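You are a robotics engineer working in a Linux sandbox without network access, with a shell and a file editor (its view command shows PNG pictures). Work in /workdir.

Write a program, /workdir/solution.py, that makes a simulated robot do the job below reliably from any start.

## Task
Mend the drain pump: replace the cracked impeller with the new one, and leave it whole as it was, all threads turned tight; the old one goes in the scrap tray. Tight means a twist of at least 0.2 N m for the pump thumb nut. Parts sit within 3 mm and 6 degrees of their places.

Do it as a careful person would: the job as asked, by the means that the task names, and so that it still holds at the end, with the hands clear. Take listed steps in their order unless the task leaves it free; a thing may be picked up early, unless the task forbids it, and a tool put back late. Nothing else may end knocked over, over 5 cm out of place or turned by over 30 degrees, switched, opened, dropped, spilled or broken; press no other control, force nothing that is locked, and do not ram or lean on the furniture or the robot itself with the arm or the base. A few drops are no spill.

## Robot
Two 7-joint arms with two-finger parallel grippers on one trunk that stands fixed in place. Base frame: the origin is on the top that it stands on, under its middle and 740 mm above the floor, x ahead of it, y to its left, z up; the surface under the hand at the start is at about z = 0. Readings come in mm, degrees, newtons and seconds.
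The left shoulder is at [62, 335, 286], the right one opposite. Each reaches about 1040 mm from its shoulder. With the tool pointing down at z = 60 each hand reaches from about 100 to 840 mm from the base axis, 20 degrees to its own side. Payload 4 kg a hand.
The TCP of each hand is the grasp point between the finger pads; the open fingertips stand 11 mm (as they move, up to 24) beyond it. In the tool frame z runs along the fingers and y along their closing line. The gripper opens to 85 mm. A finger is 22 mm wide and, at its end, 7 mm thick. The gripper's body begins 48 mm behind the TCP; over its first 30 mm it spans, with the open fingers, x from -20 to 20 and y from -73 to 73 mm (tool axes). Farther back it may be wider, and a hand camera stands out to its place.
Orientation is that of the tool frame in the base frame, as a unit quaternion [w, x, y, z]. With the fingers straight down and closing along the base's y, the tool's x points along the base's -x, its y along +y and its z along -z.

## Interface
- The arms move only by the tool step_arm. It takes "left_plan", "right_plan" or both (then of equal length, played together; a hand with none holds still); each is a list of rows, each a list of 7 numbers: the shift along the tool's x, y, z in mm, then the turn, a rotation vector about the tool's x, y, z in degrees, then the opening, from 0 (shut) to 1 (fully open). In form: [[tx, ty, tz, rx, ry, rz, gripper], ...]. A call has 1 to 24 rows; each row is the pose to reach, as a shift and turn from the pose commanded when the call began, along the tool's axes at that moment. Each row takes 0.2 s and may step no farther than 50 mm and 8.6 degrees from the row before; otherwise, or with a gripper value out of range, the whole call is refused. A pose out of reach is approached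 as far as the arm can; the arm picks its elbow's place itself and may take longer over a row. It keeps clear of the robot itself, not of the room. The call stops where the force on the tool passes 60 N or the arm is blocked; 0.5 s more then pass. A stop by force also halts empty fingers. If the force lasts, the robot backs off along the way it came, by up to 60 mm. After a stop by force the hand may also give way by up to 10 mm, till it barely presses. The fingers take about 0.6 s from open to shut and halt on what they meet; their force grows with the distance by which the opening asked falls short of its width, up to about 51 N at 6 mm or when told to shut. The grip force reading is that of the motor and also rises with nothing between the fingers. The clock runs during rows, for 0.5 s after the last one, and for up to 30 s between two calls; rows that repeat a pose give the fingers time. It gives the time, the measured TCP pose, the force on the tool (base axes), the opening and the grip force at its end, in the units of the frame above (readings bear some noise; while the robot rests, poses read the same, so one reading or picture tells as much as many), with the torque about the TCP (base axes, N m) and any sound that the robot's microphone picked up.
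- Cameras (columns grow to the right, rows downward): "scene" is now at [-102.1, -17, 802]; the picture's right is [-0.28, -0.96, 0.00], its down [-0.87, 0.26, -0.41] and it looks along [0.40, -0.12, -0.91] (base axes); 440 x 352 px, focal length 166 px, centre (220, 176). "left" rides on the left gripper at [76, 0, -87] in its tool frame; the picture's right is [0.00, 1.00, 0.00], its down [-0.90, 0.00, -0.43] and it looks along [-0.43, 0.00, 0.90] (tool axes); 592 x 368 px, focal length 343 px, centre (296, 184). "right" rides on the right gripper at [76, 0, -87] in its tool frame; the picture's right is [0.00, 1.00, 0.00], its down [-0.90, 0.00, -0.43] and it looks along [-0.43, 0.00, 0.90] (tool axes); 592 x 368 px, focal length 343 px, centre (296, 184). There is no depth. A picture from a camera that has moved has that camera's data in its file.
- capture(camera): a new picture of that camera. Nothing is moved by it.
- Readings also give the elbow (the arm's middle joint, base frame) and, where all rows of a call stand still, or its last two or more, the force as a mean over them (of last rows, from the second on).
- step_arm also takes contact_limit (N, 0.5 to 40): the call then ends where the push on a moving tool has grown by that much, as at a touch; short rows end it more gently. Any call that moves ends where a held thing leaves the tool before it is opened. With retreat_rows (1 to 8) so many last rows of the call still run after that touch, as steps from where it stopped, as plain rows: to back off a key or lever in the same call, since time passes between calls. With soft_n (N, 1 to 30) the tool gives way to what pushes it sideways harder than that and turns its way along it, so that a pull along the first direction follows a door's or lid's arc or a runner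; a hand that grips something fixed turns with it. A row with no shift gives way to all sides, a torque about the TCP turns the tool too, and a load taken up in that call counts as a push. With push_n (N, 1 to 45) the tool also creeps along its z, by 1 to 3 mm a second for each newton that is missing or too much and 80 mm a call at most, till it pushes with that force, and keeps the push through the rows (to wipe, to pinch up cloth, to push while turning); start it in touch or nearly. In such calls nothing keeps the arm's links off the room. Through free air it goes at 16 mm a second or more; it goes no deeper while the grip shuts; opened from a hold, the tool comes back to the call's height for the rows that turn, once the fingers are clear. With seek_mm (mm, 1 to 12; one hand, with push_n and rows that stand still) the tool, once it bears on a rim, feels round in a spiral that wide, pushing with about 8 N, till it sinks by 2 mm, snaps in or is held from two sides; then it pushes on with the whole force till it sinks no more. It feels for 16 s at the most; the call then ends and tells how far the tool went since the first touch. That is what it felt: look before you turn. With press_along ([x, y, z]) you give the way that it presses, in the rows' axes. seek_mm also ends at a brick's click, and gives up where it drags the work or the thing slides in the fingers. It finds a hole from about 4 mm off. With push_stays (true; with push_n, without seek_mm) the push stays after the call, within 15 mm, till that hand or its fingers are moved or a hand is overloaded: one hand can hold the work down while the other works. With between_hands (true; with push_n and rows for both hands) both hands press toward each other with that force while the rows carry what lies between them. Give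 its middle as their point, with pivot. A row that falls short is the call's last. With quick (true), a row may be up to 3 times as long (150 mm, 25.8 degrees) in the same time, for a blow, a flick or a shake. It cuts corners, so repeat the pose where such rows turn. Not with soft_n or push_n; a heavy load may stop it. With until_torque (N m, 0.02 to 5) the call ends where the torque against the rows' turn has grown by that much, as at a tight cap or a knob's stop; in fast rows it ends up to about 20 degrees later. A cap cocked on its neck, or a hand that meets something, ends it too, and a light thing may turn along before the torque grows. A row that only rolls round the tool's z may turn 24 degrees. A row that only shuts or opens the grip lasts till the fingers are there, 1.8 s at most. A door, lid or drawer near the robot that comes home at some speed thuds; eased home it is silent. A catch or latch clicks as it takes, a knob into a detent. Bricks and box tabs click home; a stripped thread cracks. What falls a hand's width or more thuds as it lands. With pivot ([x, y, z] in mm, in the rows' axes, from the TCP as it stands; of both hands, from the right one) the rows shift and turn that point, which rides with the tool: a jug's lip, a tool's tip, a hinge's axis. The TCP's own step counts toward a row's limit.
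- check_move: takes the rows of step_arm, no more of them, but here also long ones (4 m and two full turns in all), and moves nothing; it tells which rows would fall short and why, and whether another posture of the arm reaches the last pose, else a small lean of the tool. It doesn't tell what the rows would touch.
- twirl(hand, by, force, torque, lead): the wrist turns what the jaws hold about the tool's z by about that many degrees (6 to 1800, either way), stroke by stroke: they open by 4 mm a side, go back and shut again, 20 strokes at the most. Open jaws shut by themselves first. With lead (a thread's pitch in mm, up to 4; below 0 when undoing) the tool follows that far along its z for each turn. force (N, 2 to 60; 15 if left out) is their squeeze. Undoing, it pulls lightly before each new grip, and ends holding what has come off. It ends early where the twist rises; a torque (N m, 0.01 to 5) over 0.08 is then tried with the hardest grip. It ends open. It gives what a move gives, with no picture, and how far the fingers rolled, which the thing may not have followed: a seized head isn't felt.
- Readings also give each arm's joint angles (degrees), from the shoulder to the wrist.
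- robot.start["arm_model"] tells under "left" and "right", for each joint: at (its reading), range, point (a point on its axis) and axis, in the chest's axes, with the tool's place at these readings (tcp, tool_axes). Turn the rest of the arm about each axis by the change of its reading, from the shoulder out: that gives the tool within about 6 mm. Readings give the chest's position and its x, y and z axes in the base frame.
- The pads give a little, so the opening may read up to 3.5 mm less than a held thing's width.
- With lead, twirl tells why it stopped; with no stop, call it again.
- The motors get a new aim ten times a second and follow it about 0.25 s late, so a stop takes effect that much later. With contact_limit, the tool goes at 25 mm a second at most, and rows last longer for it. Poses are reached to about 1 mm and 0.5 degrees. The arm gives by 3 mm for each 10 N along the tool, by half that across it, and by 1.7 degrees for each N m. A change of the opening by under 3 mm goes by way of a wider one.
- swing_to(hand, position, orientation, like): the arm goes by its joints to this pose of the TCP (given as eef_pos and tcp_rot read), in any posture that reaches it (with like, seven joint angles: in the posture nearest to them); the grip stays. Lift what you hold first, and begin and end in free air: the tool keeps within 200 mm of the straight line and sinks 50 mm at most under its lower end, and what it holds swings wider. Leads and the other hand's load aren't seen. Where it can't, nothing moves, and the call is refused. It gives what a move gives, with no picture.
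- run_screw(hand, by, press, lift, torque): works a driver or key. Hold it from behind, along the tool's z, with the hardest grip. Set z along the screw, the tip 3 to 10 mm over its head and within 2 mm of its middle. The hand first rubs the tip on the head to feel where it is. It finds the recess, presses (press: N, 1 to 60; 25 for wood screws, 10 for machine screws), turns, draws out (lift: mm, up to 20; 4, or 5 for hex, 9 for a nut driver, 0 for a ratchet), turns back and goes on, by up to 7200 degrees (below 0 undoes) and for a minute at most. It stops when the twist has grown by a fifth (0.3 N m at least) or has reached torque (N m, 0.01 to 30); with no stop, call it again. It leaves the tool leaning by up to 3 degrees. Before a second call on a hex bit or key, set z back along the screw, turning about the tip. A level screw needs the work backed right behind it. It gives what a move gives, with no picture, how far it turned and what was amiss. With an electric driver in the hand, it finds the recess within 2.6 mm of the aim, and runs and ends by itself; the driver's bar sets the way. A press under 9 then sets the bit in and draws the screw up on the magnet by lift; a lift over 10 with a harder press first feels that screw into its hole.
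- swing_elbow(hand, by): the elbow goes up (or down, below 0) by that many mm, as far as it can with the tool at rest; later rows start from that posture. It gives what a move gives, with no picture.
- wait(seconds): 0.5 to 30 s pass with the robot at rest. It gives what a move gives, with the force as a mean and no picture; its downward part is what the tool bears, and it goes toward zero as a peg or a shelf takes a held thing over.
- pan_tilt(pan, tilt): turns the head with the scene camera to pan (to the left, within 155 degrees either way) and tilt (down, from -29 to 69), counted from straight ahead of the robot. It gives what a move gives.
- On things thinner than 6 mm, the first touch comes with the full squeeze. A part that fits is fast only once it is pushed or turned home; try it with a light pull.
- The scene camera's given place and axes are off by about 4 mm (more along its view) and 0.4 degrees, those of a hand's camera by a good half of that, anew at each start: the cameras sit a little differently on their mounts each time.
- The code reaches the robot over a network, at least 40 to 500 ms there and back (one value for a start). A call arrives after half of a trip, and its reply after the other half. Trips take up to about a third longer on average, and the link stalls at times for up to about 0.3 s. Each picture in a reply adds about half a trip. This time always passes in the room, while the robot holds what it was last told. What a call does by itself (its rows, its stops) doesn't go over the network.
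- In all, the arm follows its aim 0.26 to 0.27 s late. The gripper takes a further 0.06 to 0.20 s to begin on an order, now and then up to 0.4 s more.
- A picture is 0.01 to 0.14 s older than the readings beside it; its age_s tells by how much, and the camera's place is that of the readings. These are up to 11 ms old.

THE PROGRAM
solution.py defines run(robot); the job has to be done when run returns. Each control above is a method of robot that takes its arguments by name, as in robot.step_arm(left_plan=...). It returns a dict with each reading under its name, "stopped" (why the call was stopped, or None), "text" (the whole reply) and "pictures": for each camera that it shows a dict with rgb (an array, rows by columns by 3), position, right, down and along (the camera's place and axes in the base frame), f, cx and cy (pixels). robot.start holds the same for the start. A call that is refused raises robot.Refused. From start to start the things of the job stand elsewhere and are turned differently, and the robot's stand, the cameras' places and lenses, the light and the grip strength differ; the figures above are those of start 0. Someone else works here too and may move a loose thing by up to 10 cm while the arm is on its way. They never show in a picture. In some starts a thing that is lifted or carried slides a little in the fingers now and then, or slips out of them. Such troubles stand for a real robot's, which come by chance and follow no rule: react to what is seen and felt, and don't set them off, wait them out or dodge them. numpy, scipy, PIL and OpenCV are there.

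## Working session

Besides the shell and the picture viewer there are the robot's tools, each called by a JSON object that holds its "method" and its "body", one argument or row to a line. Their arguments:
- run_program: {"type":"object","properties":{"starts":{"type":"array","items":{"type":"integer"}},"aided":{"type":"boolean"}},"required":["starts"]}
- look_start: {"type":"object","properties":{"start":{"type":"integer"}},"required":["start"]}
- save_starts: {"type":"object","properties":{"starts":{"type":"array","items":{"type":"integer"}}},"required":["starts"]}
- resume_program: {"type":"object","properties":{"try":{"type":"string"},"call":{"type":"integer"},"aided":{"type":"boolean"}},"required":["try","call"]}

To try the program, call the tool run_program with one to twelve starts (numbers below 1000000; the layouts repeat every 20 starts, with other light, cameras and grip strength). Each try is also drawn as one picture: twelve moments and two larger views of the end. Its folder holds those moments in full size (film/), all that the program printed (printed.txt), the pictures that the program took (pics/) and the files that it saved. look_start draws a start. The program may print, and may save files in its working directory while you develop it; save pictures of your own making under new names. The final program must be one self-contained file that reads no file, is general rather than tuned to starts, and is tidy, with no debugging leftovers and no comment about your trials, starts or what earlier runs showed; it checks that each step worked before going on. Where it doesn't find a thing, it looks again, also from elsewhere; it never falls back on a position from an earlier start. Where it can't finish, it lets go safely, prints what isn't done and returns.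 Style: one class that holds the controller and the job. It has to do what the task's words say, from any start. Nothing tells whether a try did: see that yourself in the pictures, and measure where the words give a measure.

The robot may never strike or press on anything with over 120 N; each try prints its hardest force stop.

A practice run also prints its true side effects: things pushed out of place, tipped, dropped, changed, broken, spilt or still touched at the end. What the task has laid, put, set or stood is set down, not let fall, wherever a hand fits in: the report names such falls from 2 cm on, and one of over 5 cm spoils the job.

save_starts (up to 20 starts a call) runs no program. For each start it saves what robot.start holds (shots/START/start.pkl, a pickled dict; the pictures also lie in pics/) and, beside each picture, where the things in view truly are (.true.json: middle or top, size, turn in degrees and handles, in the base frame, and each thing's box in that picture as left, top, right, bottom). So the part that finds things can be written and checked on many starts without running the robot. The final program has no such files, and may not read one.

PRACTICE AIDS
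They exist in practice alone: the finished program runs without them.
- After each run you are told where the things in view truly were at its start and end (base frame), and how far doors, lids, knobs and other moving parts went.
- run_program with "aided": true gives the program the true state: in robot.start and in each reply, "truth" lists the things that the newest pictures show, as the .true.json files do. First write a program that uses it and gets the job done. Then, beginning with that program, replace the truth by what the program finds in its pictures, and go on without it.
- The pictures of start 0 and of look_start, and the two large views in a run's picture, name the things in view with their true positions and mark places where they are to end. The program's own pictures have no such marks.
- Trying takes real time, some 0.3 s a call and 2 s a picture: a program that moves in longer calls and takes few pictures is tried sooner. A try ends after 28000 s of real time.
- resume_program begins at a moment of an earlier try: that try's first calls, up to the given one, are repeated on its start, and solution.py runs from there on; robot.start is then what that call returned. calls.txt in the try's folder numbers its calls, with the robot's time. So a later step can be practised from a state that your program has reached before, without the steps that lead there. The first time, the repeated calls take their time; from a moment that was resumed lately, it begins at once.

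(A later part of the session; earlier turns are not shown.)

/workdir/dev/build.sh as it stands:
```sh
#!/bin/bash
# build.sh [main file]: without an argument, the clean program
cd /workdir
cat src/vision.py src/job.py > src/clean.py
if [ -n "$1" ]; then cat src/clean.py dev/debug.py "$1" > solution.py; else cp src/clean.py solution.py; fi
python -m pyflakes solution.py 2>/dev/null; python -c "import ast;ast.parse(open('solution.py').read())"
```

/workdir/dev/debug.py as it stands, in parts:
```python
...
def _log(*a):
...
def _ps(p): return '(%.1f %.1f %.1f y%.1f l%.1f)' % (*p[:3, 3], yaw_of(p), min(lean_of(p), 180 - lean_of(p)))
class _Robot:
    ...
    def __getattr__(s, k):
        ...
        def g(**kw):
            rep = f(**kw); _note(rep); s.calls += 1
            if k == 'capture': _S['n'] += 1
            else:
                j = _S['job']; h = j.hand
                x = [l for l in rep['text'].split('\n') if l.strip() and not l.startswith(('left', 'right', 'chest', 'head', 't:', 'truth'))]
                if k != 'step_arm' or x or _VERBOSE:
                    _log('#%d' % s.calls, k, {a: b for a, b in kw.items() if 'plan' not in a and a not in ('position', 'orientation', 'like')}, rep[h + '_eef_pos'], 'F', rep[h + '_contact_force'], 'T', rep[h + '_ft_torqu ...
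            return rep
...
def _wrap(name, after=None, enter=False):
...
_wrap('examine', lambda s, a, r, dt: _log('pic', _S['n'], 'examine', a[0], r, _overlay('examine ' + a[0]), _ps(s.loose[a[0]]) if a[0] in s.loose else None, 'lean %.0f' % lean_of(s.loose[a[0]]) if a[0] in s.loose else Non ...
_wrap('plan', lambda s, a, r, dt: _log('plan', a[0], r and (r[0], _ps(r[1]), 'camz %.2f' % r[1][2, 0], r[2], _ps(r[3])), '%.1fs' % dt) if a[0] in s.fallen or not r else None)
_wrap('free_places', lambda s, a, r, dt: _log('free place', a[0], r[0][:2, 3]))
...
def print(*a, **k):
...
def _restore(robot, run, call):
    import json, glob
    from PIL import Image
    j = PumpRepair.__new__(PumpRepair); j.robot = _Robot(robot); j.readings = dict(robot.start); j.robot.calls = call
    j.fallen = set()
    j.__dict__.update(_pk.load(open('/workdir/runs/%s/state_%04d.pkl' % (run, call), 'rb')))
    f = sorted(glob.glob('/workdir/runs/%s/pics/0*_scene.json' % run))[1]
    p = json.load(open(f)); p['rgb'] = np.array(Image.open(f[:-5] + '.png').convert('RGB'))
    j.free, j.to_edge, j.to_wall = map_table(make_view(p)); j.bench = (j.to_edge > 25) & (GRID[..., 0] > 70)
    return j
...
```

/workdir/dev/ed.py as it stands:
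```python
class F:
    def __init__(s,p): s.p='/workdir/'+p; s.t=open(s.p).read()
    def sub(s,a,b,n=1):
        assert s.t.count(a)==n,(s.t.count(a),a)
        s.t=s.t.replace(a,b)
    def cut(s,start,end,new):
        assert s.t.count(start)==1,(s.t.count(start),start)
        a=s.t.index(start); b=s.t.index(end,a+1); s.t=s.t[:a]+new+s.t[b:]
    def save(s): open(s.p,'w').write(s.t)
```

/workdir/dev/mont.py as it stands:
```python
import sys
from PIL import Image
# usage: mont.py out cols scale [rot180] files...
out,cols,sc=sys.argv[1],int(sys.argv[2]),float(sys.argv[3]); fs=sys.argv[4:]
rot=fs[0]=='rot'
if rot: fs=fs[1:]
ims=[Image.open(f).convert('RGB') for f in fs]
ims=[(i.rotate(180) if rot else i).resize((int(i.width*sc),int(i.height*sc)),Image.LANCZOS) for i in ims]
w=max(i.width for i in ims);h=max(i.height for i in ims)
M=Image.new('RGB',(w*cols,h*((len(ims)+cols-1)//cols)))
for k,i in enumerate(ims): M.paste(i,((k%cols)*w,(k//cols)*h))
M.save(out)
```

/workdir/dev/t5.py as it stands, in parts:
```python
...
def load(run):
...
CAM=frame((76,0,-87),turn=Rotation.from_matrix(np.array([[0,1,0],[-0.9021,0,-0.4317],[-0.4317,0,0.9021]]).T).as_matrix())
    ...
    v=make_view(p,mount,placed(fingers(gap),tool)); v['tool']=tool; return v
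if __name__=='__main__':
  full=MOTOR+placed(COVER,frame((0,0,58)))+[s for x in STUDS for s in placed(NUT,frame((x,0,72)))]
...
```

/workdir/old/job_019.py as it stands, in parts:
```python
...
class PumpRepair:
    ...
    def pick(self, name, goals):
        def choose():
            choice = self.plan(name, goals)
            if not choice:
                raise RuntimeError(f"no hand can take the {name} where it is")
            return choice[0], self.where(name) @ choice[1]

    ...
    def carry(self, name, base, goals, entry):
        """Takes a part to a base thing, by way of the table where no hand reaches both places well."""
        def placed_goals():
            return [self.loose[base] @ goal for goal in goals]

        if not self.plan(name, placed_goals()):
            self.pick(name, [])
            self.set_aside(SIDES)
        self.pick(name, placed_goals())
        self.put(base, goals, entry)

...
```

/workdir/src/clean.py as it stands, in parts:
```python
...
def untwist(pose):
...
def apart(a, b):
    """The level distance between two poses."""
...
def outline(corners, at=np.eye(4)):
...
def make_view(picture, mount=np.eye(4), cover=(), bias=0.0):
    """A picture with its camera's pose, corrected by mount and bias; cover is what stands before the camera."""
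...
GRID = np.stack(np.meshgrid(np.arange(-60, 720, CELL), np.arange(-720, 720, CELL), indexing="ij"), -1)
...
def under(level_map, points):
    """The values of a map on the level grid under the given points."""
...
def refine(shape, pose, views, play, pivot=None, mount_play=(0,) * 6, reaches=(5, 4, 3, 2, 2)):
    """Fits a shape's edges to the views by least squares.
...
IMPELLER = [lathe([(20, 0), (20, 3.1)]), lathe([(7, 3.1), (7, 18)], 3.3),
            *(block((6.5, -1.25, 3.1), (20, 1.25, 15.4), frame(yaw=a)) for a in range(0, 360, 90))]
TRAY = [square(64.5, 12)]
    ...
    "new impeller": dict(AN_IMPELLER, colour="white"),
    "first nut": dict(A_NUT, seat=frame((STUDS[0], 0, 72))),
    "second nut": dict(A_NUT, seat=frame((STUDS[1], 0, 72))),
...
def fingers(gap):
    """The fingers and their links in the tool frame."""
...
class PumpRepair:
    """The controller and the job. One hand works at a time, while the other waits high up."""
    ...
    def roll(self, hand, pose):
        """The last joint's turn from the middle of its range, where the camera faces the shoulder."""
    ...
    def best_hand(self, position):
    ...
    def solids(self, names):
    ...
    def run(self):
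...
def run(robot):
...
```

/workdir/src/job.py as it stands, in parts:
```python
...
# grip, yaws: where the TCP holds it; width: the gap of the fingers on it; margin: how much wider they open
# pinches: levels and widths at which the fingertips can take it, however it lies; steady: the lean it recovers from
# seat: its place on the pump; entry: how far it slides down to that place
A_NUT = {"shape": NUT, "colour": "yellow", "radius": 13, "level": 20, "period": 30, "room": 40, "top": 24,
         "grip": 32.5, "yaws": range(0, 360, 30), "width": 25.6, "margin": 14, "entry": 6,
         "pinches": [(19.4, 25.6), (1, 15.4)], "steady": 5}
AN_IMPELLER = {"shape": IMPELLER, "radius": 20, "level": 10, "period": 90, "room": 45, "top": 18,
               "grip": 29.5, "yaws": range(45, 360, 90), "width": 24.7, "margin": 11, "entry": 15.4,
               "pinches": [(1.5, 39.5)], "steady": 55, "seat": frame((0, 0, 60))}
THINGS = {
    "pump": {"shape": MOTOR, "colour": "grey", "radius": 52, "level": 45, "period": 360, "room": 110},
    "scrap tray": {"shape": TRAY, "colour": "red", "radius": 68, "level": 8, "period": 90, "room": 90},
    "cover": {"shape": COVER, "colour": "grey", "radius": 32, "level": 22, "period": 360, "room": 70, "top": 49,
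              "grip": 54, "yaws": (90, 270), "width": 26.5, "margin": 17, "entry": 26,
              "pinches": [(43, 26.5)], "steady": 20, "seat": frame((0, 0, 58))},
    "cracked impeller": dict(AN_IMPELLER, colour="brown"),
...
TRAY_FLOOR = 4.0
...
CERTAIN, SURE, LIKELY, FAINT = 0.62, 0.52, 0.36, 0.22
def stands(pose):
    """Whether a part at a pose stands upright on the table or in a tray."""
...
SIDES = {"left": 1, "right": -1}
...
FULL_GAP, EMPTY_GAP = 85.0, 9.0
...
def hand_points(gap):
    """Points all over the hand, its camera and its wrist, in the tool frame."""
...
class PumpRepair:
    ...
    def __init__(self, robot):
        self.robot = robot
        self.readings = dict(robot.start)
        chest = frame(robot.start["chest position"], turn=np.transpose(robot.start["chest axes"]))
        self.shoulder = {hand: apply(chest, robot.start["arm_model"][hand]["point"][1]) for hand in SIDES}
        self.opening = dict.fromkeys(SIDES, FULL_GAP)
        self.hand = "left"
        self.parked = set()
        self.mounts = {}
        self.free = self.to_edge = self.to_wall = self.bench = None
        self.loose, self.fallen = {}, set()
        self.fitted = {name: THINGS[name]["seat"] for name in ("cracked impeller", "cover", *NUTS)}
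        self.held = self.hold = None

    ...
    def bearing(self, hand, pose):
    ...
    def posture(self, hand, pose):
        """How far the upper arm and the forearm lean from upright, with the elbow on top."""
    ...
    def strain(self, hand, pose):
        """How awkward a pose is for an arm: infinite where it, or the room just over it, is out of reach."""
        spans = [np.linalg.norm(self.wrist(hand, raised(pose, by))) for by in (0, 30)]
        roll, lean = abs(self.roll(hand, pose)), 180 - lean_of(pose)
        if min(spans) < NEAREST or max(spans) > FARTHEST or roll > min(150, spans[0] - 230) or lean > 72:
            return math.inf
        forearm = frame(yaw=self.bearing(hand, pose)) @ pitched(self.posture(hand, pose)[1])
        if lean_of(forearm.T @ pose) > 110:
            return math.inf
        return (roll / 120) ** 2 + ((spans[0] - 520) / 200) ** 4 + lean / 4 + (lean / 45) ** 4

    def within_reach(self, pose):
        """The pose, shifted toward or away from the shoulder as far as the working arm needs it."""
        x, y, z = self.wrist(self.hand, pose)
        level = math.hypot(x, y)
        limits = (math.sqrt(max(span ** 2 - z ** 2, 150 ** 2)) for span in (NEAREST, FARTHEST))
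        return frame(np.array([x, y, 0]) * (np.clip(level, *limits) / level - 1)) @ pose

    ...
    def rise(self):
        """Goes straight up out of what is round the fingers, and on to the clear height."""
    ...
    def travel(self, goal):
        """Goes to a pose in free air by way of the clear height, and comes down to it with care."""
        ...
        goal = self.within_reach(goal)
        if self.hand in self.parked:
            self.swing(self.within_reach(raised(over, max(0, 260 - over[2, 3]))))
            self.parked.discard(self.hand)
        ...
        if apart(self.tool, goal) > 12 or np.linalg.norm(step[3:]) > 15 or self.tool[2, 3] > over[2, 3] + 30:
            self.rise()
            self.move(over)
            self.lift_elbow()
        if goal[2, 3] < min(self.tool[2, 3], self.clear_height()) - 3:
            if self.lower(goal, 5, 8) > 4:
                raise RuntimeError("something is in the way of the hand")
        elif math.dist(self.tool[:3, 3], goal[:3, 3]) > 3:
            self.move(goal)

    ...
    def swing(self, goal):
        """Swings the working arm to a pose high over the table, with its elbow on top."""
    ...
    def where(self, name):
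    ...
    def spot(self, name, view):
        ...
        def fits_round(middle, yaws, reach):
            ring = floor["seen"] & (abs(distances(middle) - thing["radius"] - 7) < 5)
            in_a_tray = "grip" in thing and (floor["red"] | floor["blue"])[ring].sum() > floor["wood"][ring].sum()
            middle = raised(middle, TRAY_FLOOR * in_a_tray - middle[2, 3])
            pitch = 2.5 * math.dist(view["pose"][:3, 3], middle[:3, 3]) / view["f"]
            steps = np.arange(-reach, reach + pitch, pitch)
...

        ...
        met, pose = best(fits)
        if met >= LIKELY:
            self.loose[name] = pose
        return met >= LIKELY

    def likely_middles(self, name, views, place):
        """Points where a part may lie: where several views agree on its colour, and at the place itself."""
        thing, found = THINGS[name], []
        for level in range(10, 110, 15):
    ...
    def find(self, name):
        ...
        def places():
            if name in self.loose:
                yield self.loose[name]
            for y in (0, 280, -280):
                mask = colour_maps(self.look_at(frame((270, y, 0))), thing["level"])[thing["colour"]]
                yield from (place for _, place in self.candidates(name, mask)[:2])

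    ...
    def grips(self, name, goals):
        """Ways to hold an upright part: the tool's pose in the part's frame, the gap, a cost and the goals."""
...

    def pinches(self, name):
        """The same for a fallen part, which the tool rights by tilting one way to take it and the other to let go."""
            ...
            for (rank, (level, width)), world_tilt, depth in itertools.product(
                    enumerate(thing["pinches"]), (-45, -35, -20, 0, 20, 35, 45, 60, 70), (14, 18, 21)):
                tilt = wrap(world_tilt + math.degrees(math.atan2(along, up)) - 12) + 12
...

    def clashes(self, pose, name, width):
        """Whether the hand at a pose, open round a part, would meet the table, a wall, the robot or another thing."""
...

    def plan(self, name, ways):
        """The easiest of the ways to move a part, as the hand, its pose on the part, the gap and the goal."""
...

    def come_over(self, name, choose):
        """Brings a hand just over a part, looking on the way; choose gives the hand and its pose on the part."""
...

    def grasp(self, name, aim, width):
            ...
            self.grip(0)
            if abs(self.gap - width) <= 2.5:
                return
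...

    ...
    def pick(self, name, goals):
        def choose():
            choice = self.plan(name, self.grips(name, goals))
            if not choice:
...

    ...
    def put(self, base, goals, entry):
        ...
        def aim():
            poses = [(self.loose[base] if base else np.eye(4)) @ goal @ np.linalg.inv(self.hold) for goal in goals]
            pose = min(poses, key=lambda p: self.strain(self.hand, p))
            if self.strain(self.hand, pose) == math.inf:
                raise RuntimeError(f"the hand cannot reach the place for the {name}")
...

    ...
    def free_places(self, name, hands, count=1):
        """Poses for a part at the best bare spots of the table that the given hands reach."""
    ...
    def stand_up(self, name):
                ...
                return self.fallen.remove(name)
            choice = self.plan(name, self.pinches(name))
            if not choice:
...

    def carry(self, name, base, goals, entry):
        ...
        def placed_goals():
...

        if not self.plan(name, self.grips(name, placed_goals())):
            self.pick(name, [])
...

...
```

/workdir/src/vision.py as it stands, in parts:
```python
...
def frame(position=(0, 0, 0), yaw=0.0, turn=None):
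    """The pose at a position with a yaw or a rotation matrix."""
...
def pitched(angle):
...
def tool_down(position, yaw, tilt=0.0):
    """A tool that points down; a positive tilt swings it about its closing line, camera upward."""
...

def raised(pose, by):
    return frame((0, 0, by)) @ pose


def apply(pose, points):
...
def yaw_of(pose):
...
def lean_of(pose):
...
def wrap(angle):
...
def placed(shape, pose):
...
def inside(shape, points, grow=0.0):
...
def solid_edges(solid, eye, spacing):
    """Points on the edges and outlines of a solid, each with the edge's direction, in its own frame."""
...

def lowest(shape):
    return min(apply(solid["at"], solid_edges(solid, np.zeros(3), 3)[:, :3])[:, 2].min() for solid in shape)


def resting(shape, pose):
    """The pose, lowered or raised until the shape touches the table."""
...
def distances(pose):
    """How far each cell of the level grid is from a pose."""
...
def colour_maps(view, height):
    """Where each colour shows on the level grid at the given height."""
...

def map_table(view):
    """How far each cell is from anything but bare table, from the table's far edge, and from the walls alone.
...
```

View /workdir/runs/022_start4/film.png

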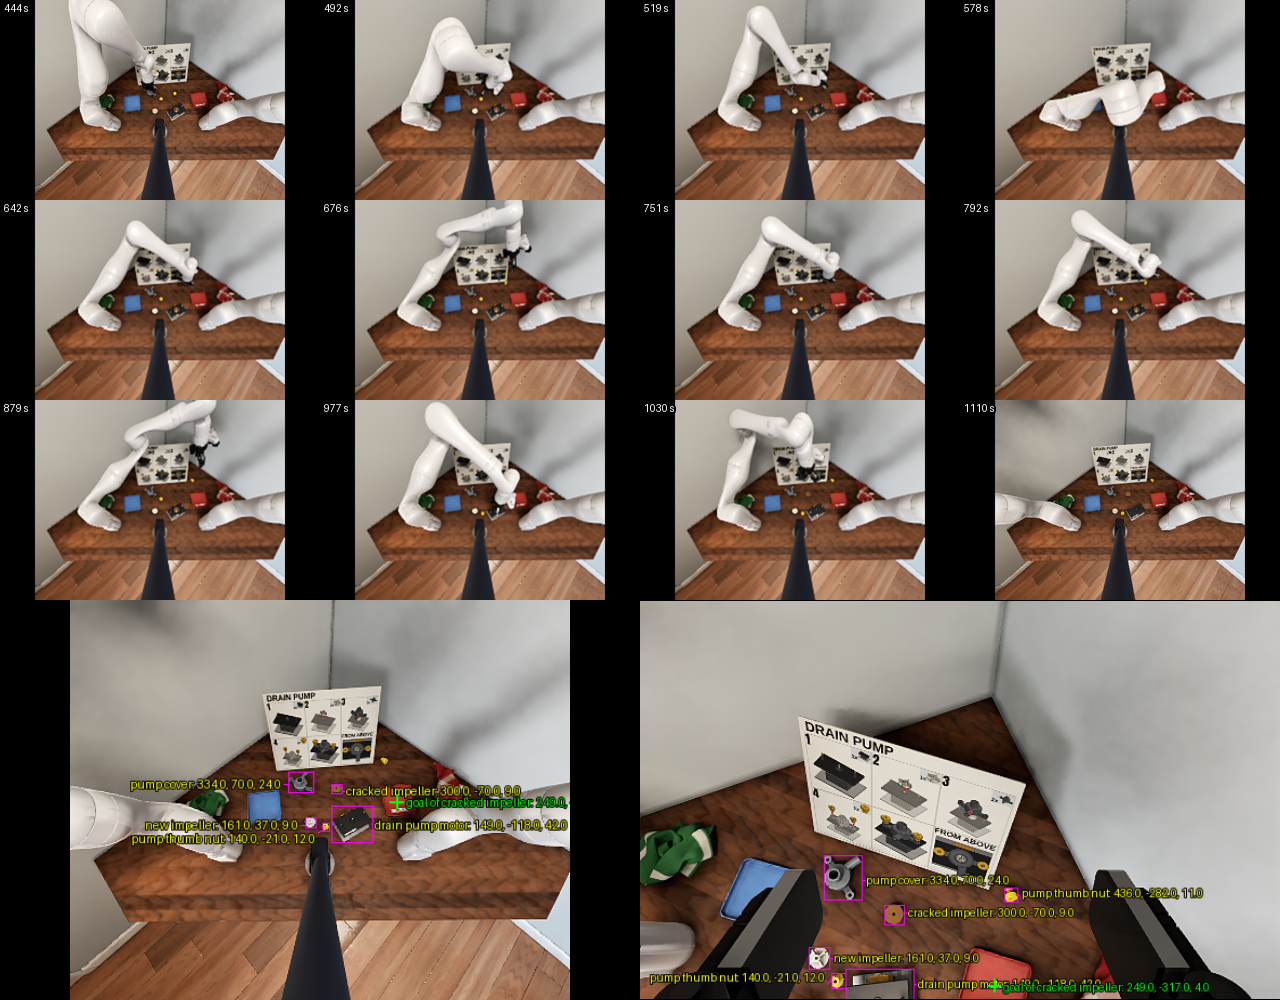

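```bash
cd /workdir && cp src/job.py old/job_022.py && cp src/vision.py old/vision_022.py && cat dev/t9.py && cd dev && cat > /tmp/e1.py <<'EOF'
from ed import F
v=F('src/vision.py')
v.sub('''def raised(pose, by):''','''def eased(tool):
    """A tool's pose with a steep tilt taken out."""
    return tool if lean_of(tool) > 148 else tool_down(tool[:3, 3], yaw_of(tool))


def raised(pose, by):''')
v.cut('def lowest(shape):','def resting(','''def edge_points(shape):
    return np.concatenate([apply(solid["at"], solid_edges(solid, np.zeros(3), 3)[:, :3]) for solid in shape])


def lowest(shape):
    return edge_points(shape)[:, 2].min()


''')
v.sub('''def map_table(view):''','''def floor_under(maps, pose, radius):
    """The height of what a part lies on, the table or a tray's floor, by the colours round it."""
    ring = abs(distances(pose) - radius - 7) < 5
    return TRAY_FLOOR * ((maps["red"] | maps["blue"])[ring].sum() > maps["wood"][ring].sum())


def map_table(view):''')
v.save()

j=F('src/job.py')
j.sub('''# pinches: levels and widths at which the fingertips can take it, however it lies; steady: the lean it recovers from
''','''# pinches: levels and widths at which the fingertips can take it across its axis, however it lies
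# steady: the lean from which it rights itself; side: a lean at which it lies still
''')
j.sub('"steady": 5}','"steady": 0, "side": 90}')
j.sub('"steady": 55, ','"steady": 60, "side": 131, ')
j.sub('"steady": 20, ','"steady": 40, "side": 125, ')
j.cut('''        forearm = frame(yaw=self.bearing(hand, pose))''','''    def within_reach''','''        bend = (frame(yaw=self.bearing(hand, pose)) @ pitched(self.posture(hand, pose)[1])).T @ pose
        last_joint = abs(math.degrees(math.atan2(bend[2, 1], bend[2, 0])))
        if bend[0, 2] < 0.15 or lean_of(bend) > 110 or last_joint > 155:
            return math.inf
        return (roll / 120) ** 2 + ((spans[0] - 520) / 200) ** 4 + lean / 4 + (lean / 45) ** 4

''')
j.sub('''"""How awkward a pose is for an arm: infinite where it, or the room just over it, is out of reach."""''',
'''"""How awkward a pose is for an arm: infinite out of reach, and where the wrist would have to flip over."""''')
j.sub('''self.swing(self.within_reach(raised(over, max(0, 260 - over[2, 3]))))''','''self.swing(self.within_reach(raised(eased(over), max(0, 260 - over[2, 3]))))''')
j.sub('''            self.rise()
            self.move(over)
''','''            self.rise()
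            if min(lean_of(self.tool), lean_of(over)) <= 148:
                self.move(self.within_reach(eased(self.tool)))
                self.move(self.within_reach(eased(over)))
            self.move(over)
''')
j.sub('''            ring = floor["seen"] & (abs(distances(middle) - thing["radius"] - 7) < 5)
            in_a_tray = "grip" in thing and (floor["red"] | floor["blue"])[ring].sum() > floor["wood"][ring].sum()
            middle = raised(middle, TRAY_FLOOR * in_a_tray - middle[2, 3])
''','''            middle = frame((*middle[:2, 3], floor_under(floor, middle, thing["radius"]) * ("grip" in thing)),
                           yaw_of(middle))
''')
j.sub('''        if met >= LIKELY:
            self.loose[name] = frame((*pose[:2, 3], 0), yaw_of(pose)) if stands(pose) else pose
        return met >= LIKELY
''','''        if met >= LIKELY:
            pose = frame(pose[:3, 3], yaw_of(pose)) if stands(pose) else pose
            floor = floor_under(colour_maps(views[0], TRAY_FLOOR), pose @ np.linalg.inv(from_middle), thing["radius"])
            gap = lowest(placed(shape, pose)) - floor
            self.loose[name] = raised(pose, -gap) if gap < 6 else pose
        return met >= LIKELY
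''')
j.cut('''    def pinches(self, name):''','''    def clashes(''','''    def pinches(self, name, pose, places, leans):
        """The same for a fallen part, which the tool turns to one of the leans by tilting as it carries it."""
        thing = THINGS[name]
        for yaw in math.degrees(math.atan2(pose[2, 1], pose[2, 0])) + np.arange(0, 360, 45):
            along, aslant, up = (pose @ frame(yaw=yaw))[2, :3]
            if abs(aslant) > 0.25:
                continue
            rests = {lean: resting(thing["shape"], pitched(lean) @ frame(yaw=-yaw))
                     for lean in {*leans, *np.negative(leans)}}
            for (rank, (level, width)), tilt, depth in itertools.product(
                    enumerate(thing["pinches"]), (-45, -35, -20, 0, 20, 35, 45, 60, 70), (14, 18)):
                tilt += math.degrees(math.atan2(along, up))
                grip = tool_down((0, 0, level), yaw, tilt) @ frame((0, 0, -depth))
                if not inside(thing["shape"], apply(grip, hand_points(width + 3))).any():
                    for lean, rest in rests.items():
                        if -48 < wrap(tilt + lean) < 72:
                            yield grip, width, 4 * rank + depth / 2 + abs(lean) / 3, [place @ rest for place in places]

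    def clasps(self, name, pose, places):
        """The same for taking a fallen part round its middle from any side, only to lay it elsewhere."""
        shape = THINGS[name]["shape"]
        points, rest = edge_points(placed(shape, pose)), resting(shape, frame(turn=pose[:3, :3]))
        middle = (points.min(0) + points.max(0)) / 2
        for yaw, tilt in itertools.product(range(0, 360, 30), (-30, -15, 0, 15, 30)):
            tool = tool_down(middle, yaw, tilt) @ frame((0, 0, -18))
            across = apply(np.linalg.inv(tool), points)[:, 1]
            grip = np.linalg.inv(pose) @ tool @ frame((0, (across.min() + across.max()) / 2, 0))
            if np.ptp(across) + THINGS[name]["margin"] < FULL_GAP:
                yield grip, np.ptp(across), 30 + np.ptp(across), [place @ rest for place in places]

''')
j.cut('''    def plan(self, name, ways):''','''    def come_over(''','''    def plans(self, name, start, ways):
        """The ways to move a part that work, easiest first: the hand, its pose on the part, the gap and the goal."""
        options = []
        for (grip, width, cost, goals), hand in itertools.product(ways, SIDES):
            cost += self.strain(hand, start @ grip) + (hand != self.hand) * 1.5
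            if cost < math.inf and not self.clashes(start @ grip, name, width):
                options += [(cost + self.strain(hand, goal @ grip), hand, grip, width, goal) for goal in goals or [start]]
        for cost, hand, grip, width, goal in sorted(options, key=lambda option: option[0]):
            if cost < math.inf and not self.clashes(goal @ grip, name, width):
                yield hand, start @ grip, width, goal

    def plan(self, name, goals):
        return next(self.plans(name, self.where(name), self.grips(name, goals)), None)

    def righting(self, name):
        """A move that rights a fallen part, or else one after which the next can, or else one to an open place."""
        thing, start, places, tried = THINGS[name], self.loose[name], self.free_places(name, SIDES, 6), set()

        def last_move(pose):
            leans = np.linspace(0, thing["steady"], 3)
            return next(self.plans(name, pose, self.pinches(name, pose, places, leans)), None)

        move = last_move(start)
        if move:
            return move
        ways = [*self.pinches(name, start, places, [thing["side"]]), *self.clasps(name, start, places)]
        for move in self.plans(name, start, ways):
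            axis = tuple(np.round(move[-1][:3, 2:] / (0.2, 5)).flat)
            if axis not in tried and last_move(move[-1]):
                return move
            tried.add(axis)
            if len(tried) > 60:
                break
        return next(self.plans(name, start, self.clasps(name, start, places[:12])), None)

''')
j.sub('self.plan(name, self.grips(name, goals))','self.plan(name, goals)')
j.sub('self.plan(name, self.grips(name, placed_goals()))','self.plan(name, placed_goals())')
j.sub('choice = self.plan(name, self.pinches(name))','choice = self.righting(name)')
j.sub('if abs(self.gap - width) <= 2.5:','if abs(self.gap - width) <= (7 if name in self.fallen else 2.5):')
j.sub('''            pose = min(poses, key=lambda p: self.strain(self.hand, p))
''','''            pose = min(poses, key=lambda p: self.strain(self.hand, p) + 100 * self.clashes(p, name, self.gap))
''')
j.save()
EOF
python /tmp/e1.py 2>&1 || PYTHONPATH=. python /tmp/e1.py; cd .. && dev/build.sh
```

```text
from t5 import *
import pickle
ims=[]
def scene(p,truth,tag):
    j=PumpRepair.__new__(PumpRepair); j.loose={}; j.fitted={}
    view=make_view(p)
    j.free,j.room,j.wall=map_table(view); j.bench=(j.room>25)&(GRID[...,0]>70)
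    o=[]
    for name,tn in (("pump",'drain pump motor'), ("scrap tray",'scrap tray'), ("new impeller",'new impeller')):
        mask = colour_maps(view, THINGS[name]["level"])[THINGS[name]["colour"]]
        for pose in j.loose.values(): mask &= distances(pose) > 75
        c=[p for m,p in j.candidates(name, mask)[:1]]
        for pose in c: j.loose[name]=pose
        t=[x for x in truth if x['name']==tn]
        o.append(('%5.0f'%math.dist(c[0][:2,3],t[0]['centre'][:2]) if c and t else '  ---' if t else '  hid')+('/%d'%under(j.room,np.array([t[0]['centre']]))[0] if t else ''))
    print(tag,*o,end=' |')
    im=sample(view['rgb'],pixels(view,np.dstack([GRID,0*GRID[...,0]])))[:,:,::-1].astype(np.uint8).copy()
    im[(j.wall>0)&(j.wall<7)]=(0,0,255); im[(j.room>0)&(j.room<7)]=(0,255,0); im=im[::-1,::-1].copy(); cv2.putText(im,tag,(5,20),0,0.6,(0,0,255),2); ims.append(im)
for s in range(20):
    r=pickle.load(open(f'/workdir/shots/{s}/start.pkl','rb')); truth=[x for c in ('scene','left','right') for x in json.load(open(f'/workdir/shots/{s}/pics/000_{c}.true.json'))['things']]
    runs=sorted(glob.glob(f'/workdir/runs/0??_start{s}'))
    P=[p for run in runs if int(run.split('/')[-1][:3])>=16 for p in load(run.split('/')[-1])[1:2] if 'scene' in p['name'] and int(p['name'][:3])<20]
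    scene(P[-1] if P else r['pictures']['scene'],truth,'%2d%s'%(s,'p' if P else ' '))
    print()
cv2.imwrite('/tmp/a.png',np.vstack([np.hstack(ims[k:k+4]) for k in range(0,20,4)]))
Traceback (most recent call last):
  File "/tmp/e1.py", line 1, in <module>
    from ed import F
ModuleNotFoundError: No module named 'ed'
```

```bash
cd /workdir/dev && cat t5.py | head -30; cat > t12.py <<'EOF'
from t5 import *
import pickle,sys,time,types
def world(s):
    r=pickle.load(open(f'/workdir/shots/{s}/start.pkl','rb')); truth={x['name']:x for c in ('scene','left','right') for x in json.load(open(f'/workdir/shots/{s}/pics/000_{c}.true.json'))['things']}
    runs=sorted(glob.glob(f'/workdir/runs/0??_start{s}'))
    P=[p for run in runs if int(run.split('/')[-1][:3])>=16 for p in load(run.split('/')[-1])[1:2] if 'scene' in p['name'] and int(p['name'][:3])<20]
    j=PumpRepair(types.SimpleNamespace(start=r))
    j.free,j.to_edge,j.to_wall=map_table(make_view(P[-1] if P else r['pictures']['scene'])); j.bench=(j.to_edge>25)&(GRID[...,0]>70)
    for n,tn in (("pump",'drain pump motor'), ("scrap tray",'scrap tray'), ("new impeller",'new impeller')):
        if tn not in truth: return None
        j.loose[n]=frame((*truth[tn]['centre'][:2],0),truth[tn]['yaw'])
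    j.hand=j.best_hand(j.loose['pump'][:3,3])
    return j
def one(a):
    s,name,lean,seed=a
    j=world(s)
    if j is None: return None
    rng=np.random.default_rng(seed+100*s); th=THINGS[name]
    j.fitted.pop(name,None); j.fallen.add(name); j.loose.pop(name,None)
    while True:
        p=resting(th['shape'],frame(j.loose['pump'][:3,3]+(*rng.normal(0,100,2),0),rng.uniform(0,360))@pitched(lean)@frame(yaw=rng.uniform(0,360)))
        pts=edge_points(placed(th['shape'],p))
        if not inside(j.solids({*j.loose,*j.fitted}),pts,1).any() and under(j.bench,pts).all() and np.hypot(*pts[:,:2].T).min()>60: break
    j.loose[name]=p; t=time.time(); out='%2d %-12s %3d at %4.0f %4.0f pump %3.0f wall %3.0f:'%(s,name,lean,*p[:2,3],apart(p,j.loose['pump']),under(j.to_edge,p[None,:3,3])[0])
    tl=lambda T:math.degrees(math.atan2(T[2,0],-T[2,2]))
    for k in range(5):
        m=j.righting(name)
        if not m: out+=' NONE'; break
        h,aim,w,goal=m; rel=goal@np.linalg.inv(j.loose[name])@aim
        out+=' [%s w%.0f t%.0f r%.0f > t%.0f r%.0f l%.0f]'%(h[0],w,tl(aim),j.roll(h,aim),tl(rel),j.roll(h,rel),lean_of(goal))
        j.loose[name]=goal; j.hand=h
        if lean_of(goal)<=th['steady']+1: break
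    else: out+=' LOOP'
    print(out,'%.0fs'%(time.time()-t),flush=True)
if __name__=='__main__':
    from multiprocessing import Pool
    cases=[(s,n,l,k) for s in eval(sys.argv[1]) for k,(n,l) in enumerate((('first nut',70),('first nut',90),('first nut',180),('new impeller',131),('new impeller',180),('cover',125)))]
    with Pool(2) as p: p.map(one,cases,1)
EOF
OMP_NUM_THREADS=1 timeout 550 python t12.py "(2,3,4,11,12,0)"
```

```text
import sys,json,glob,re
sys.path.insert(0,'/workdir/src')
from PIL import Image
from clean import *
np.set_printoptions(precision=2,suppress=True,linewidth=200)
def load(run):
    out=[]
    for f in sorted(glob.glob(f'/workdir/runs/{run}/pics/*.json'),key=lambda f:int(f.split('/')[-1].split('_')[0])):
        if '.true' in f or f.split('/')[-1].startswith('000'): continue
        p=json.load(open(f)); p['rgb']=np.array(Image.open(f[:-5]+'.png').convert('RGB')); p['name']=f.split('/')[-1]; out.append(p)
    return [None]+out
CAM=frame((76,0,-87),turn=Rotation.from_matrix(np.array([[0,1,0],[-0.9021,0,-0.4317],[-0.4317,0,0.9021]]).T).as_matrix())
def view_of(p,mount=np.eye(4),gap=85):
    v=make_view(p); tool=v['pose']@np.linalg.inv(CAM)
    v=make_view(p,mount,placed(fingers(gap),tool)); v['tool']=tool; return v
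if __name__=='__main__':
  full=MOTOR+placed(COVER,frame((0,0,58)))+[s for x in STUDS for s in placed(NUT,frame((x,0,72)))]
  for run,true,mount in (('017_start0',frame((253,8,0),-86),[3.1,.65,-3.83,-.37,-.03,-.16]),('017_start1',frame((371,71,0),-96),[-1.4,2.53,-5.37,-.03,-.29,.37])):
    P=load(run)
    vs=[view_of(P[k],twist(mount),85 if k<8 else 40) for k in range(2,10)]
    for k,v in enumerate(vs):
        met,pose,_=refine(full,true,[v],(5,5,0,0,0,5),reaches=(8,6,5,4,3,2,2))
        m2,p2,_=refine(full,pose,[v],(5,5,5,0,0,5))
        print(k+2,v['tool'][:3,3],'yaw %.0f'%yaw_of(v['tool']),'met %.2f'%met,pose[:3,3]-true[:3,3],'%.1f'%(yaw_of(pose)-yaw_of(true)),'| %.2f'%m2,p2[:3,3]-true[:3,3])
    met,pose,mt=refine(full,true,vs,(9,9,0,0,0,9),mount_play=MOUNT_PLAY,reaches=(6,5,4,3,2,2,2,2,2)); print('all',met,pose[:3,3]-true[:3,3],untwist(twist(mount)@mt))
    met,pose,mt=refine(full,true,vs,(9,9,9,1,1,9),mount_play=MOUNT_PLAY,reaches=(6,5,4,3,2,2,2,2,2)); print('all free',met,pose[:3,3]-true[:3,3],pose[:3,2]*57.3,untwist(twist(mount)@mt))
 2 first nut     90 at  311  149 pump 105 wall 141: [r w15 t-0 r-60 > t-0 r36 l90] [l w26 t-45 r-38 > t45 r74 l0] 1s
 2 first nut     70 at  381   87 pump 108 wall  72: [r w26 t20 r143 > t0 r18 l90] [r w26 t-20 r15 > t70 r-113 l0] 1s
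 2 new impeller 131 at  227   14 pump  63 wall 225: [l w40 t-20 r-70 > t-20 r-33 l131] [r w40 t-35 r35 > t36 r-67 l60] 1s
 2 first nut    180 at  165  200 pump 190 wall 288: [r w15 t60 r108 > t-30 r14 l90] [l w26 t-45 r-46 > t45 r74 l0] 2s
 2 new impeller 180 at  374   66 pump  95 wall  78: [r w40 t-20 r30 > t29 r44 l131] [r w40 t-20 r29 > t51 r-81 l60] 1s
 2 cover        125 at  245  236 pump 191 wall 207: [r w26 t-35 r-116 > t50 r-76 l40] 0s
 3 first nut     70 at  181 -205 pump  98 wall 300: [l w26 t-20 r30 > t-0 r-3 l90] [r w26 t-45 r55 > t45 r92 l0] 0s
 3 first nut     90 at  249 -272 pump 166 wall 233: [l w26 t0 r19 > t-0 r-3 l90] [r w26 t-45 r55 > t45 r92 l0] 0s
 3 new impeller 131 at  132 -156 pump  89 wall 348: [l w36 t-0 r-68 > t-0 r-3 l131] [l w40 t-20 r67 > t51 r-90 l60] 0s
 3 new impeller 180 at  100 -143 pump 113 wall 381: [l w40 t-20 r-38 > t29 r65 l131] [l w40 t-0 r49 > t71 r131 l60] 1s
 3 cover        125 at  378 -200 pump 191 wall 102: NONE 0s
 4 first nut     70 at  248  -41 pump 120 wall 165: [l w26 t-20 r34 > t50 r82 l0] 0s
 4 first nut     90 at  108 -280 pump 170 wall 296: NONE 0s
 4 first nut    180 at  176 -228 pump 114 wall 255: [l w15 t60 r-127 > t-30 r-5 l90] [r w26 t-45 r40 > t45 r-110 l0] 2s
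 4 new impeller 131 at  220  -42 pump  99 wall 195: [r w40 t-45 r23 > t26 r-70 l60] 0s
 4 new impeller 180 at  104 -188 pump  88 wall 322: [l w40 t-35 r-70 > t14 r-2 l131] [l w40 t-0 r-2 > t71 r137 l60] 1s
 4 cover        125 at  170  116 pump 233 wall 243: [l w26 t-45 r-22 > t40 r-77 l40] 0s
11 first nut     70 at  337  -44 pump 102 wall 189: [l w26 t20 r-53 > t-0 r16 l90] [r w26 t-20 r-64 > t70 r-110 l0] 1s
11 first nut     90 at  409 -252 pump 121 wall 117: [r w26 t-35 r-52 > t55 r-100 l0] 0s
11 first nut    180 at  448  -19 pump 129 wall  78: [r w15 t60 r-130 > t-30 r4 l90] [l w26 t-45 r-38 > t45 r96 l0] 4s
11 new impeller 131 at  285 -187 pump 116 wall 240: [r w40 t-45 r47 > t26 r-55 l60] 0s
 3 first nut    180 at  165   62 pump 179 wall 321: [r w26 t-0 r14 > t-0 r5 l180] [r w26 t-0 r5 > t-0 r5 l180] [r w26 t-0 r5 > t-0 r5 l180] [r w26 t-0 r5 > t-0 r5 l180] [r w26 t-0 r5 > t-0 r5 l180] LOOP 25s
11 cover        125 at  411 -319 pump 188 wall 118: [r w66 t-0 r-92 > t-0 r7 l125] [r w26 t-45 r73 > t40 r-60 l40] 0s
11 new impeller 180 at  282 -118 pump 107 wall 243: [l w40 t20 r38 > t-29 r6 l131] [r w40 t-35 r35 > t36 r-87 l60] 1s
12 first nut     70 at  283  139 pump 105 wall 249: [l w26 t-20 r-53 > t50 r94 l0] 0s
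12 first nut     90 at  327  151 pump 133 wall 204: [r w26 t-20 r23 > t70 r92 l0] 0s
12 new impeller 131 at   95  142 pump 138 wall 435: [r w40 t-35 r75 > t36 r50 l60] 0s
12 new impeller 180 at  323  183 pump 117 wall 207: [r w40 t20 r-9 > t-29 r16 l131] [l w40 t-35 r-57 > t36 r-95 l60] 1s
12 cover        125 at  105  176 pump 114 wall 426: [r w67 t-0 r36 > t-0 r5 l125] [r w26 t45 r105 > t-40 r18 l40] 0s
12 first nut    180 at  273  114 pump 119 wall 258: [r w15 t60 r122 > t-30 r-37 l90] [r w26 t-20 r118 > t70 r92 l0] 3s
 0 first nut     70 at  199   44 pump  65 wall 219: [r w31 t-0 r79 > t-0 r2 l70] [r w26 t-20 r60 > t50 r-83 l0] 0s
 0 first nut     90 at  288   90 pump  89 wall 129: [r w26 t-35 r-7 > t55 r-85 l0] 0s
 0 new impeller 131 at  166  340 pump 343 wall 225: [r w40 t-20 r-112 > t-20 r42 l131] [l w40 t-35 r-25 > t36 r76 l60] 0s
 0 new impeller 180 at  188   -9 pump  67 wall 228: [l w40 t-35 r-51 > t14 r0 l131] [r w40 t-20 r-67 > t51 r-84 l60] 1s
 0 cover        125 at  173 -124 pump 155 wall 243: [l w26 t-45 r-67 > t40 r-38 l40] 0s
 0 first nut    180 at  220  -71 pump  86 wall 198: [r w26 t-0 r1 > t-0 r4 l180] [r w15 t60 r-113 > t-30 r37 l90] [l w26 t-20 r-26 > t70 r133 l0] 4s
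```

```bash
cd /workdir/dev && cat > /tmp/e2.py <<'EOF'
from ed import F
j=F('src/job.py')
j.sub('60, 70), (14, 18)):','60, 70), (14, 18, 21)):')
j.sub('''        return next(self.plans(name, start, self.clasps(name, start, places[:12])), None)
''','''        elsewhere = [place for place in places if apart(place, start) > 50]
        return next(self.plans(name, start, self.clasps(name, start, elsewhere)), None)
''')
j.sub('''            cost += self.strain(hand, start @ grip) + (hand != self.hand) * 1.5
            if cost < math.inf and not self.clashes(start @ grip, name, width):
                options +=''','''            cost += self.strain(hand, start @ grip) + (hand != self.hand) * 1.5
            if cost < math.inf and not self.clashes(start @ grip, name, width):
                cost += 25 * sum(np.abs(untwist(np.linalg.inv(miss) @ start @ grip)).max() < 20 for miss in self.misses)
                options +=''')
j.sub('''        if name in self.loose:
            self.fallen.add(name)
        raise RuntimeError(f"the fingers did not''','''        if name in self.loose:
            self.fallen.add(name)
            self.misses.append(aim)
        raise RuntimeError(f"the fingers did not''')
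j.sub('self.loose, self.fallen = {}, set()','self.loose, self.fallen, self.misses = {}, set(), []')
j.save()
d=F('dev/debug.py')
d.sub("j.fallen = set()","j.fallen = set(); j.misses = []")
d.sub("_wrap('plan', lambda s, a, r, dt: _log('plan', a[0], r and (r[0], _ps(r[1]), 'camz %.2f' % r[1][2, 0], r[2], _ps(r[3])), '%.1fs' % dt) if a[0] in s.fallen or not r else None)",
"_wrap('plan', lambda s, a, r, dt: _log('NO PLAN', a[0]) if not r else None)\n_wrap('righting', lambda s, a, r, dt: _log('righting', a[0], r and (r[0], _ps(r[1]), 'camz %.2f' % r[1][2, 0], round(r[2], 1), _ps(r[3]), 'lean %.0f' % lean_of(r[3])), '%.1fs' % dt))")
d.sub("x = [l for l in rep['text'].split('\\n') if l.strip() and not l.startswith(('left', 'right', 'chest', 'head', 't:', 'truth'))]","x = [l for l in rep['text'].split('\\n') if l.strip() and not l.startswith(('left', 'right', 'chest', 'head', 't:', 'truth', 'hardest', 'stops so'))]")
d.sub("if k != 'step_arm' or x or _VERBOSE:","if k != 'step_arm' or x or _VERBOSE or rep[h + '_joint angles'][5] < 3:")
d.save()
EOF
PYTHONPATH=. python /tmp/e2.py; cd .. && dev/build.sh; ls runs/019_start*/fit_*scrap* runs/018*/fit_*scrap*; python dev/mont.py /tmp/a.png 3 0.55 $(ls runs/019_start*/fit_*scrap* | head -6)
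```

```text
runs/018_start2/fit_039_spot_scrap_tray.jpg
runs/018_start2/fit_040_spot_scrap_tray.jpg
runs/018_start3/fit_033_spot_scrap_tray.jpg
runs/018_start3/fit_034_spot_scrap_tray.jpg
runs/019_start11/fit_039_spot_scrap_tray.jpg
runs/019_start11/fit_040_spot_scrap_tray.jpg
runs/019_start11/fit_041_spot_scrap_tray.jpg
runs/019_start12/fit_036_spot_scrap_tray.jpg
runs/019_start12/fit_037_spot_scrap_tray.jpg
runs/019_start3/fit_033_spot_scrap_tray.jpg
runs/019_start3/fit_034_spot_scrap_tray.jpg
runs/019_start4/fit_033_spot_scrap_tray.jpg
runs/019_start4/fit_034_spot_scrap_tray.jpg
```

View /tmp/a.png

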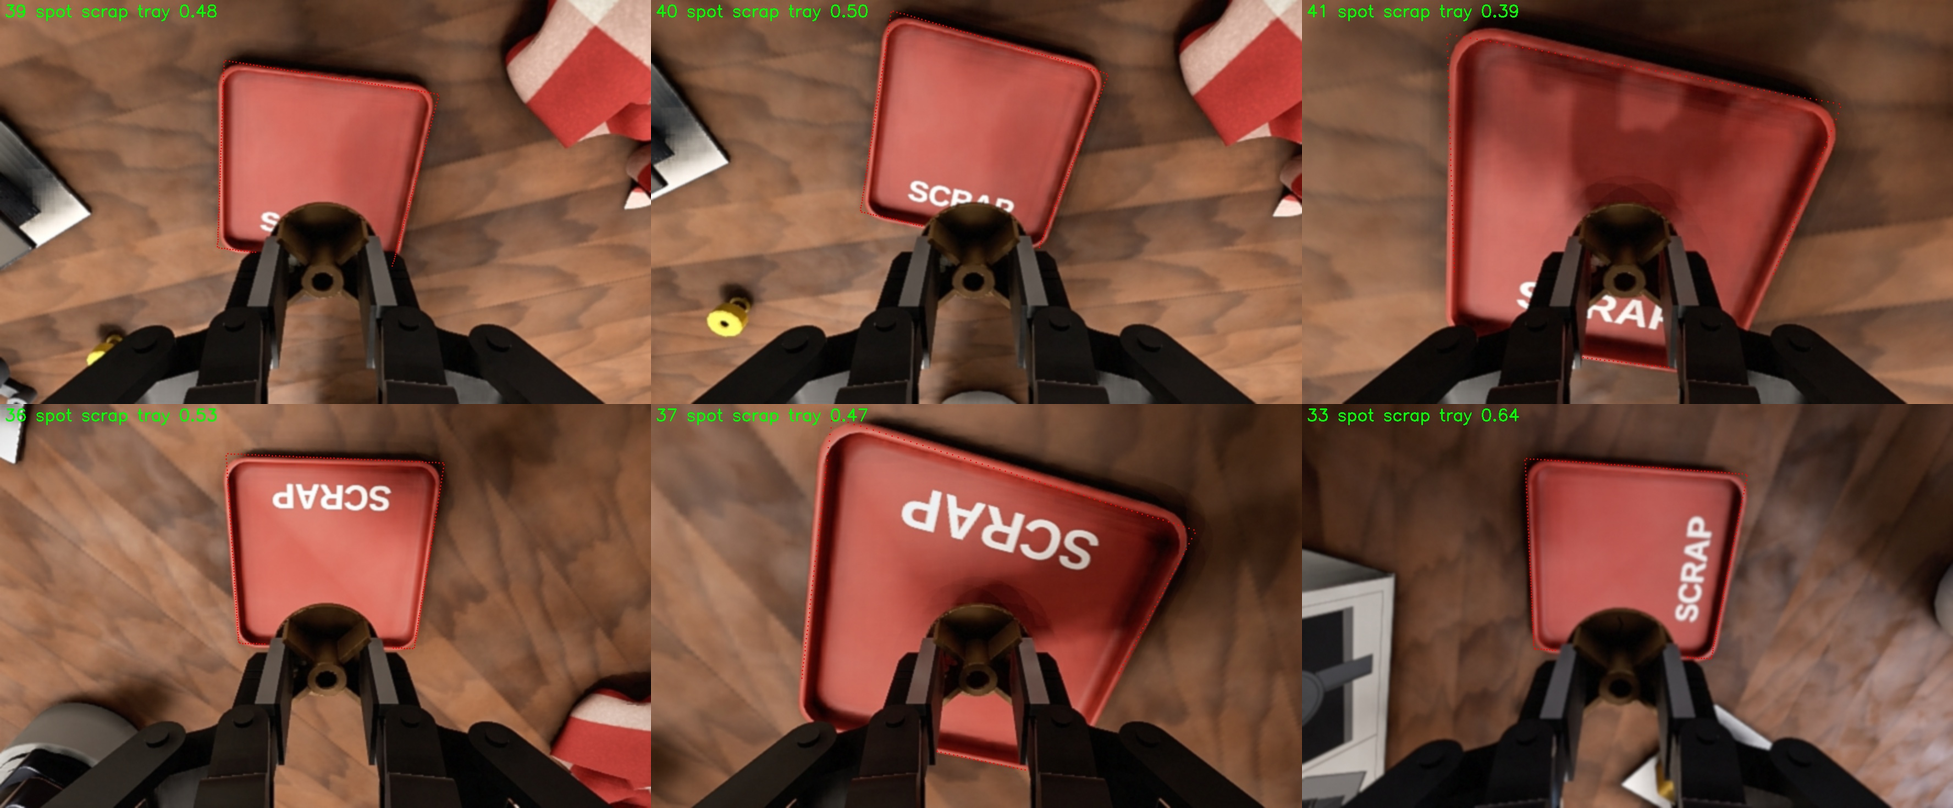

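```bash
cd /workdir/dev && grep -h "scrap tray" ../runs/019_start*/log.txt ../runs/018*/log.txt | grep spot | cut -c1-200; cat > t13.py <<'EOF'
from t5 import *
import pickle
cases=[]
for run in ('018_start2','018_start3','019_start11','019_start12','019_start3','019_start4'):
    P={int(p['name'].split('_')[0]):p for p in load(run)[1:]}
    st=pickle.load(open(sorted(glob.glob(f'/workdir/runs/{run}/state_*.pkl'))[-1],'rb'))
    for l in open(f'/workdir/runs/{run}/log.txt'):
        m=re.search(r'pic (\d+) spot scrap tray True met ([\d.]+).*\(([-\d.]+) ([-\d.]+) ([-\d.]+) y([-\d.]+)',l)
        if m:
            p=P[int(m[1])]; hand=p['name'].split('_')[1][:-5]
            mount,bias=st['mounts'][hand]
            v0=make_view(p,bias=bias); tool=v0['pose']@np.linalg.inv(CAM)
            v=make_view(p,mount,placed(fingers(25),tool)+placed(IMPELLER,tool@frame((0,0,29))@pitched(180)),bias)
            cases.append((v,frame((float(m[3]),float(m[4]),0),float(m[6])),float(m[2])))
def score(shape):
    return np.array([refine(shape,refine(shape,p,[v],(5,5,0,0,0,5),reaches=(8,6,4))[1],[v],(5,5,0,0,0,5))[0] for v,p,_ in cases])
def sides(h,z,l=52): return [outline([(h,-l,z),(h,l,z)],frame(yaw=a)) for a in range(0,360,90)]
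if __name__=='__main__':
    print(np.array([c[2] for c in cases])); print(score(TRAY))
    for z in (0,4,8,10,12,14,16):
        print(z,*['%.1f:%.2f'%(h,score(sides(h,z)).mean()) for h in np.arange(57,67.1,1)])
EOF
OMP_NUM_THREADS=1 python t13.py
```

```text
 483.9      pic 39 spot scrap tray True met 0.48 of 9 [0.45 0.37 0.36 0.28] (344.0 -369.8 0.0 y66.7 l0.0) TRUE [345.0, -369.0] z0.0 yaw -111.0 tilt 0 0.8s
 485.7      pic 40 spot scrap tray True met 0.50 of 6 [0.49 0.46 0.44 0.3 ] (344.6 -368.8 0.0 y66.7 l0.0) TRUE [345.0, -369.0] z0.0 yaw -111.0 tilt 0 0.5s
 491.4      pic 41 spot scrap tray True met 0.39 of 6 [0.35 0.35 0.34 0.23] (343.4 -369.4 0.0 y71.6 l0.0) TRUE [345.0, -369.0] z0.0 yaw -111.0 tilt 0 0.9s
 492.9      pic 36 spot scrap tray True met 0.53 of 9 [0.45 0.44 0.42 0.33] (273.2 -22.4 0.0 y43.5 l0.0) TRUE [272.0, -23.0] z0.0 yaw 134.0 tilt 0 0.7s
 499.1      pic 37 spot scrap tray True met 0.47 of 6 [0.42 0.34 0.27 0.23] (270.7 -24.1 0.0 y43.0 l0.0) TRUE [272.0, -23.0] z0.0 yaw 134.0 tilt 0 0.8s
 487.4      pic 33 spot scrap tray True met 0.64 of 3 [0.3  0.27] (317.7 -279.6 0.0 y10.5 l0.0) TRUE [316.0, -279.0] z0.0 yaw -80.0 tilt 0 0.2s
 494.3      pic 34 spot scrap tray True met 0.69 of 3 [0.25 0.22] (316.7 -276.8 0.0 y10.3 l0.0) TRUE [316.0, -279.0] z0.0 yaw -80.0 tilt 0 0.2s
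 467.0      pic 33 spot scrap tray True met 0.50 of 6 [0.46 0.34 0.33 0.27] (249.2 -316.4 0.0 y4.9 l0.0) TRUE [249.0, -317.0] z0.0 yaw -83.0 tilt 0 0.6s
 472.8      pic 34 spot scrap tray True met 0.48 of 6 [0.39 0.33 0.28 0.24] (249.1 -316.8 0.0 y5.7 l0.0) TRUE [249.0, -317.0] z0.0 yaw -83.0 tilt 0 0.9s
 495.0      pic 39 spot scrap tray True met 0.46 of 6 [0.46 0.45 0.45 0.3 ] (255.4 -211.2 0.0 y22.6 l0.0) TRUE [255.0, -211.0] z0.0 yaw -68.0 tilt 0 0.5s
 501.0      pic 40 spot scrap tray True met 0.46 of 6 [0.39 0.36 0.27 0.25] (254.7 -208.8 0.0 y22.5 l0.0) TRUE [255.0, -211.0] z0.0 yaw -68.0 tilt 0 0.7s
 485.1      pic 33 spot scrap tray True met 0.60 of 6 [0.35 0.34 0.29 0.29] (317.5 -279.3 0.0 y10.4 l0.0) TRUE [316.0, -279.0] z0.0 yaw -80.0 tilt 0 0.5s
 491.0      pic 34 spot scrap tray True met 0.57 of 3 [0.22 0.2 ] (317.5 -280.0 0.0 y10.2 l0.0) TRUE [316.0, -279.0] z0.0 yaw -80.0 tilt 0 0.2sTraceback (most recent call last):
  File "/workdir/dev/t13.py", line 10, in <module>
    p=P[int(m[1])]; hand=p['name'].split('_')[1][:-5]
      ~^^^^^^^^^^^
KeyError: 39
```

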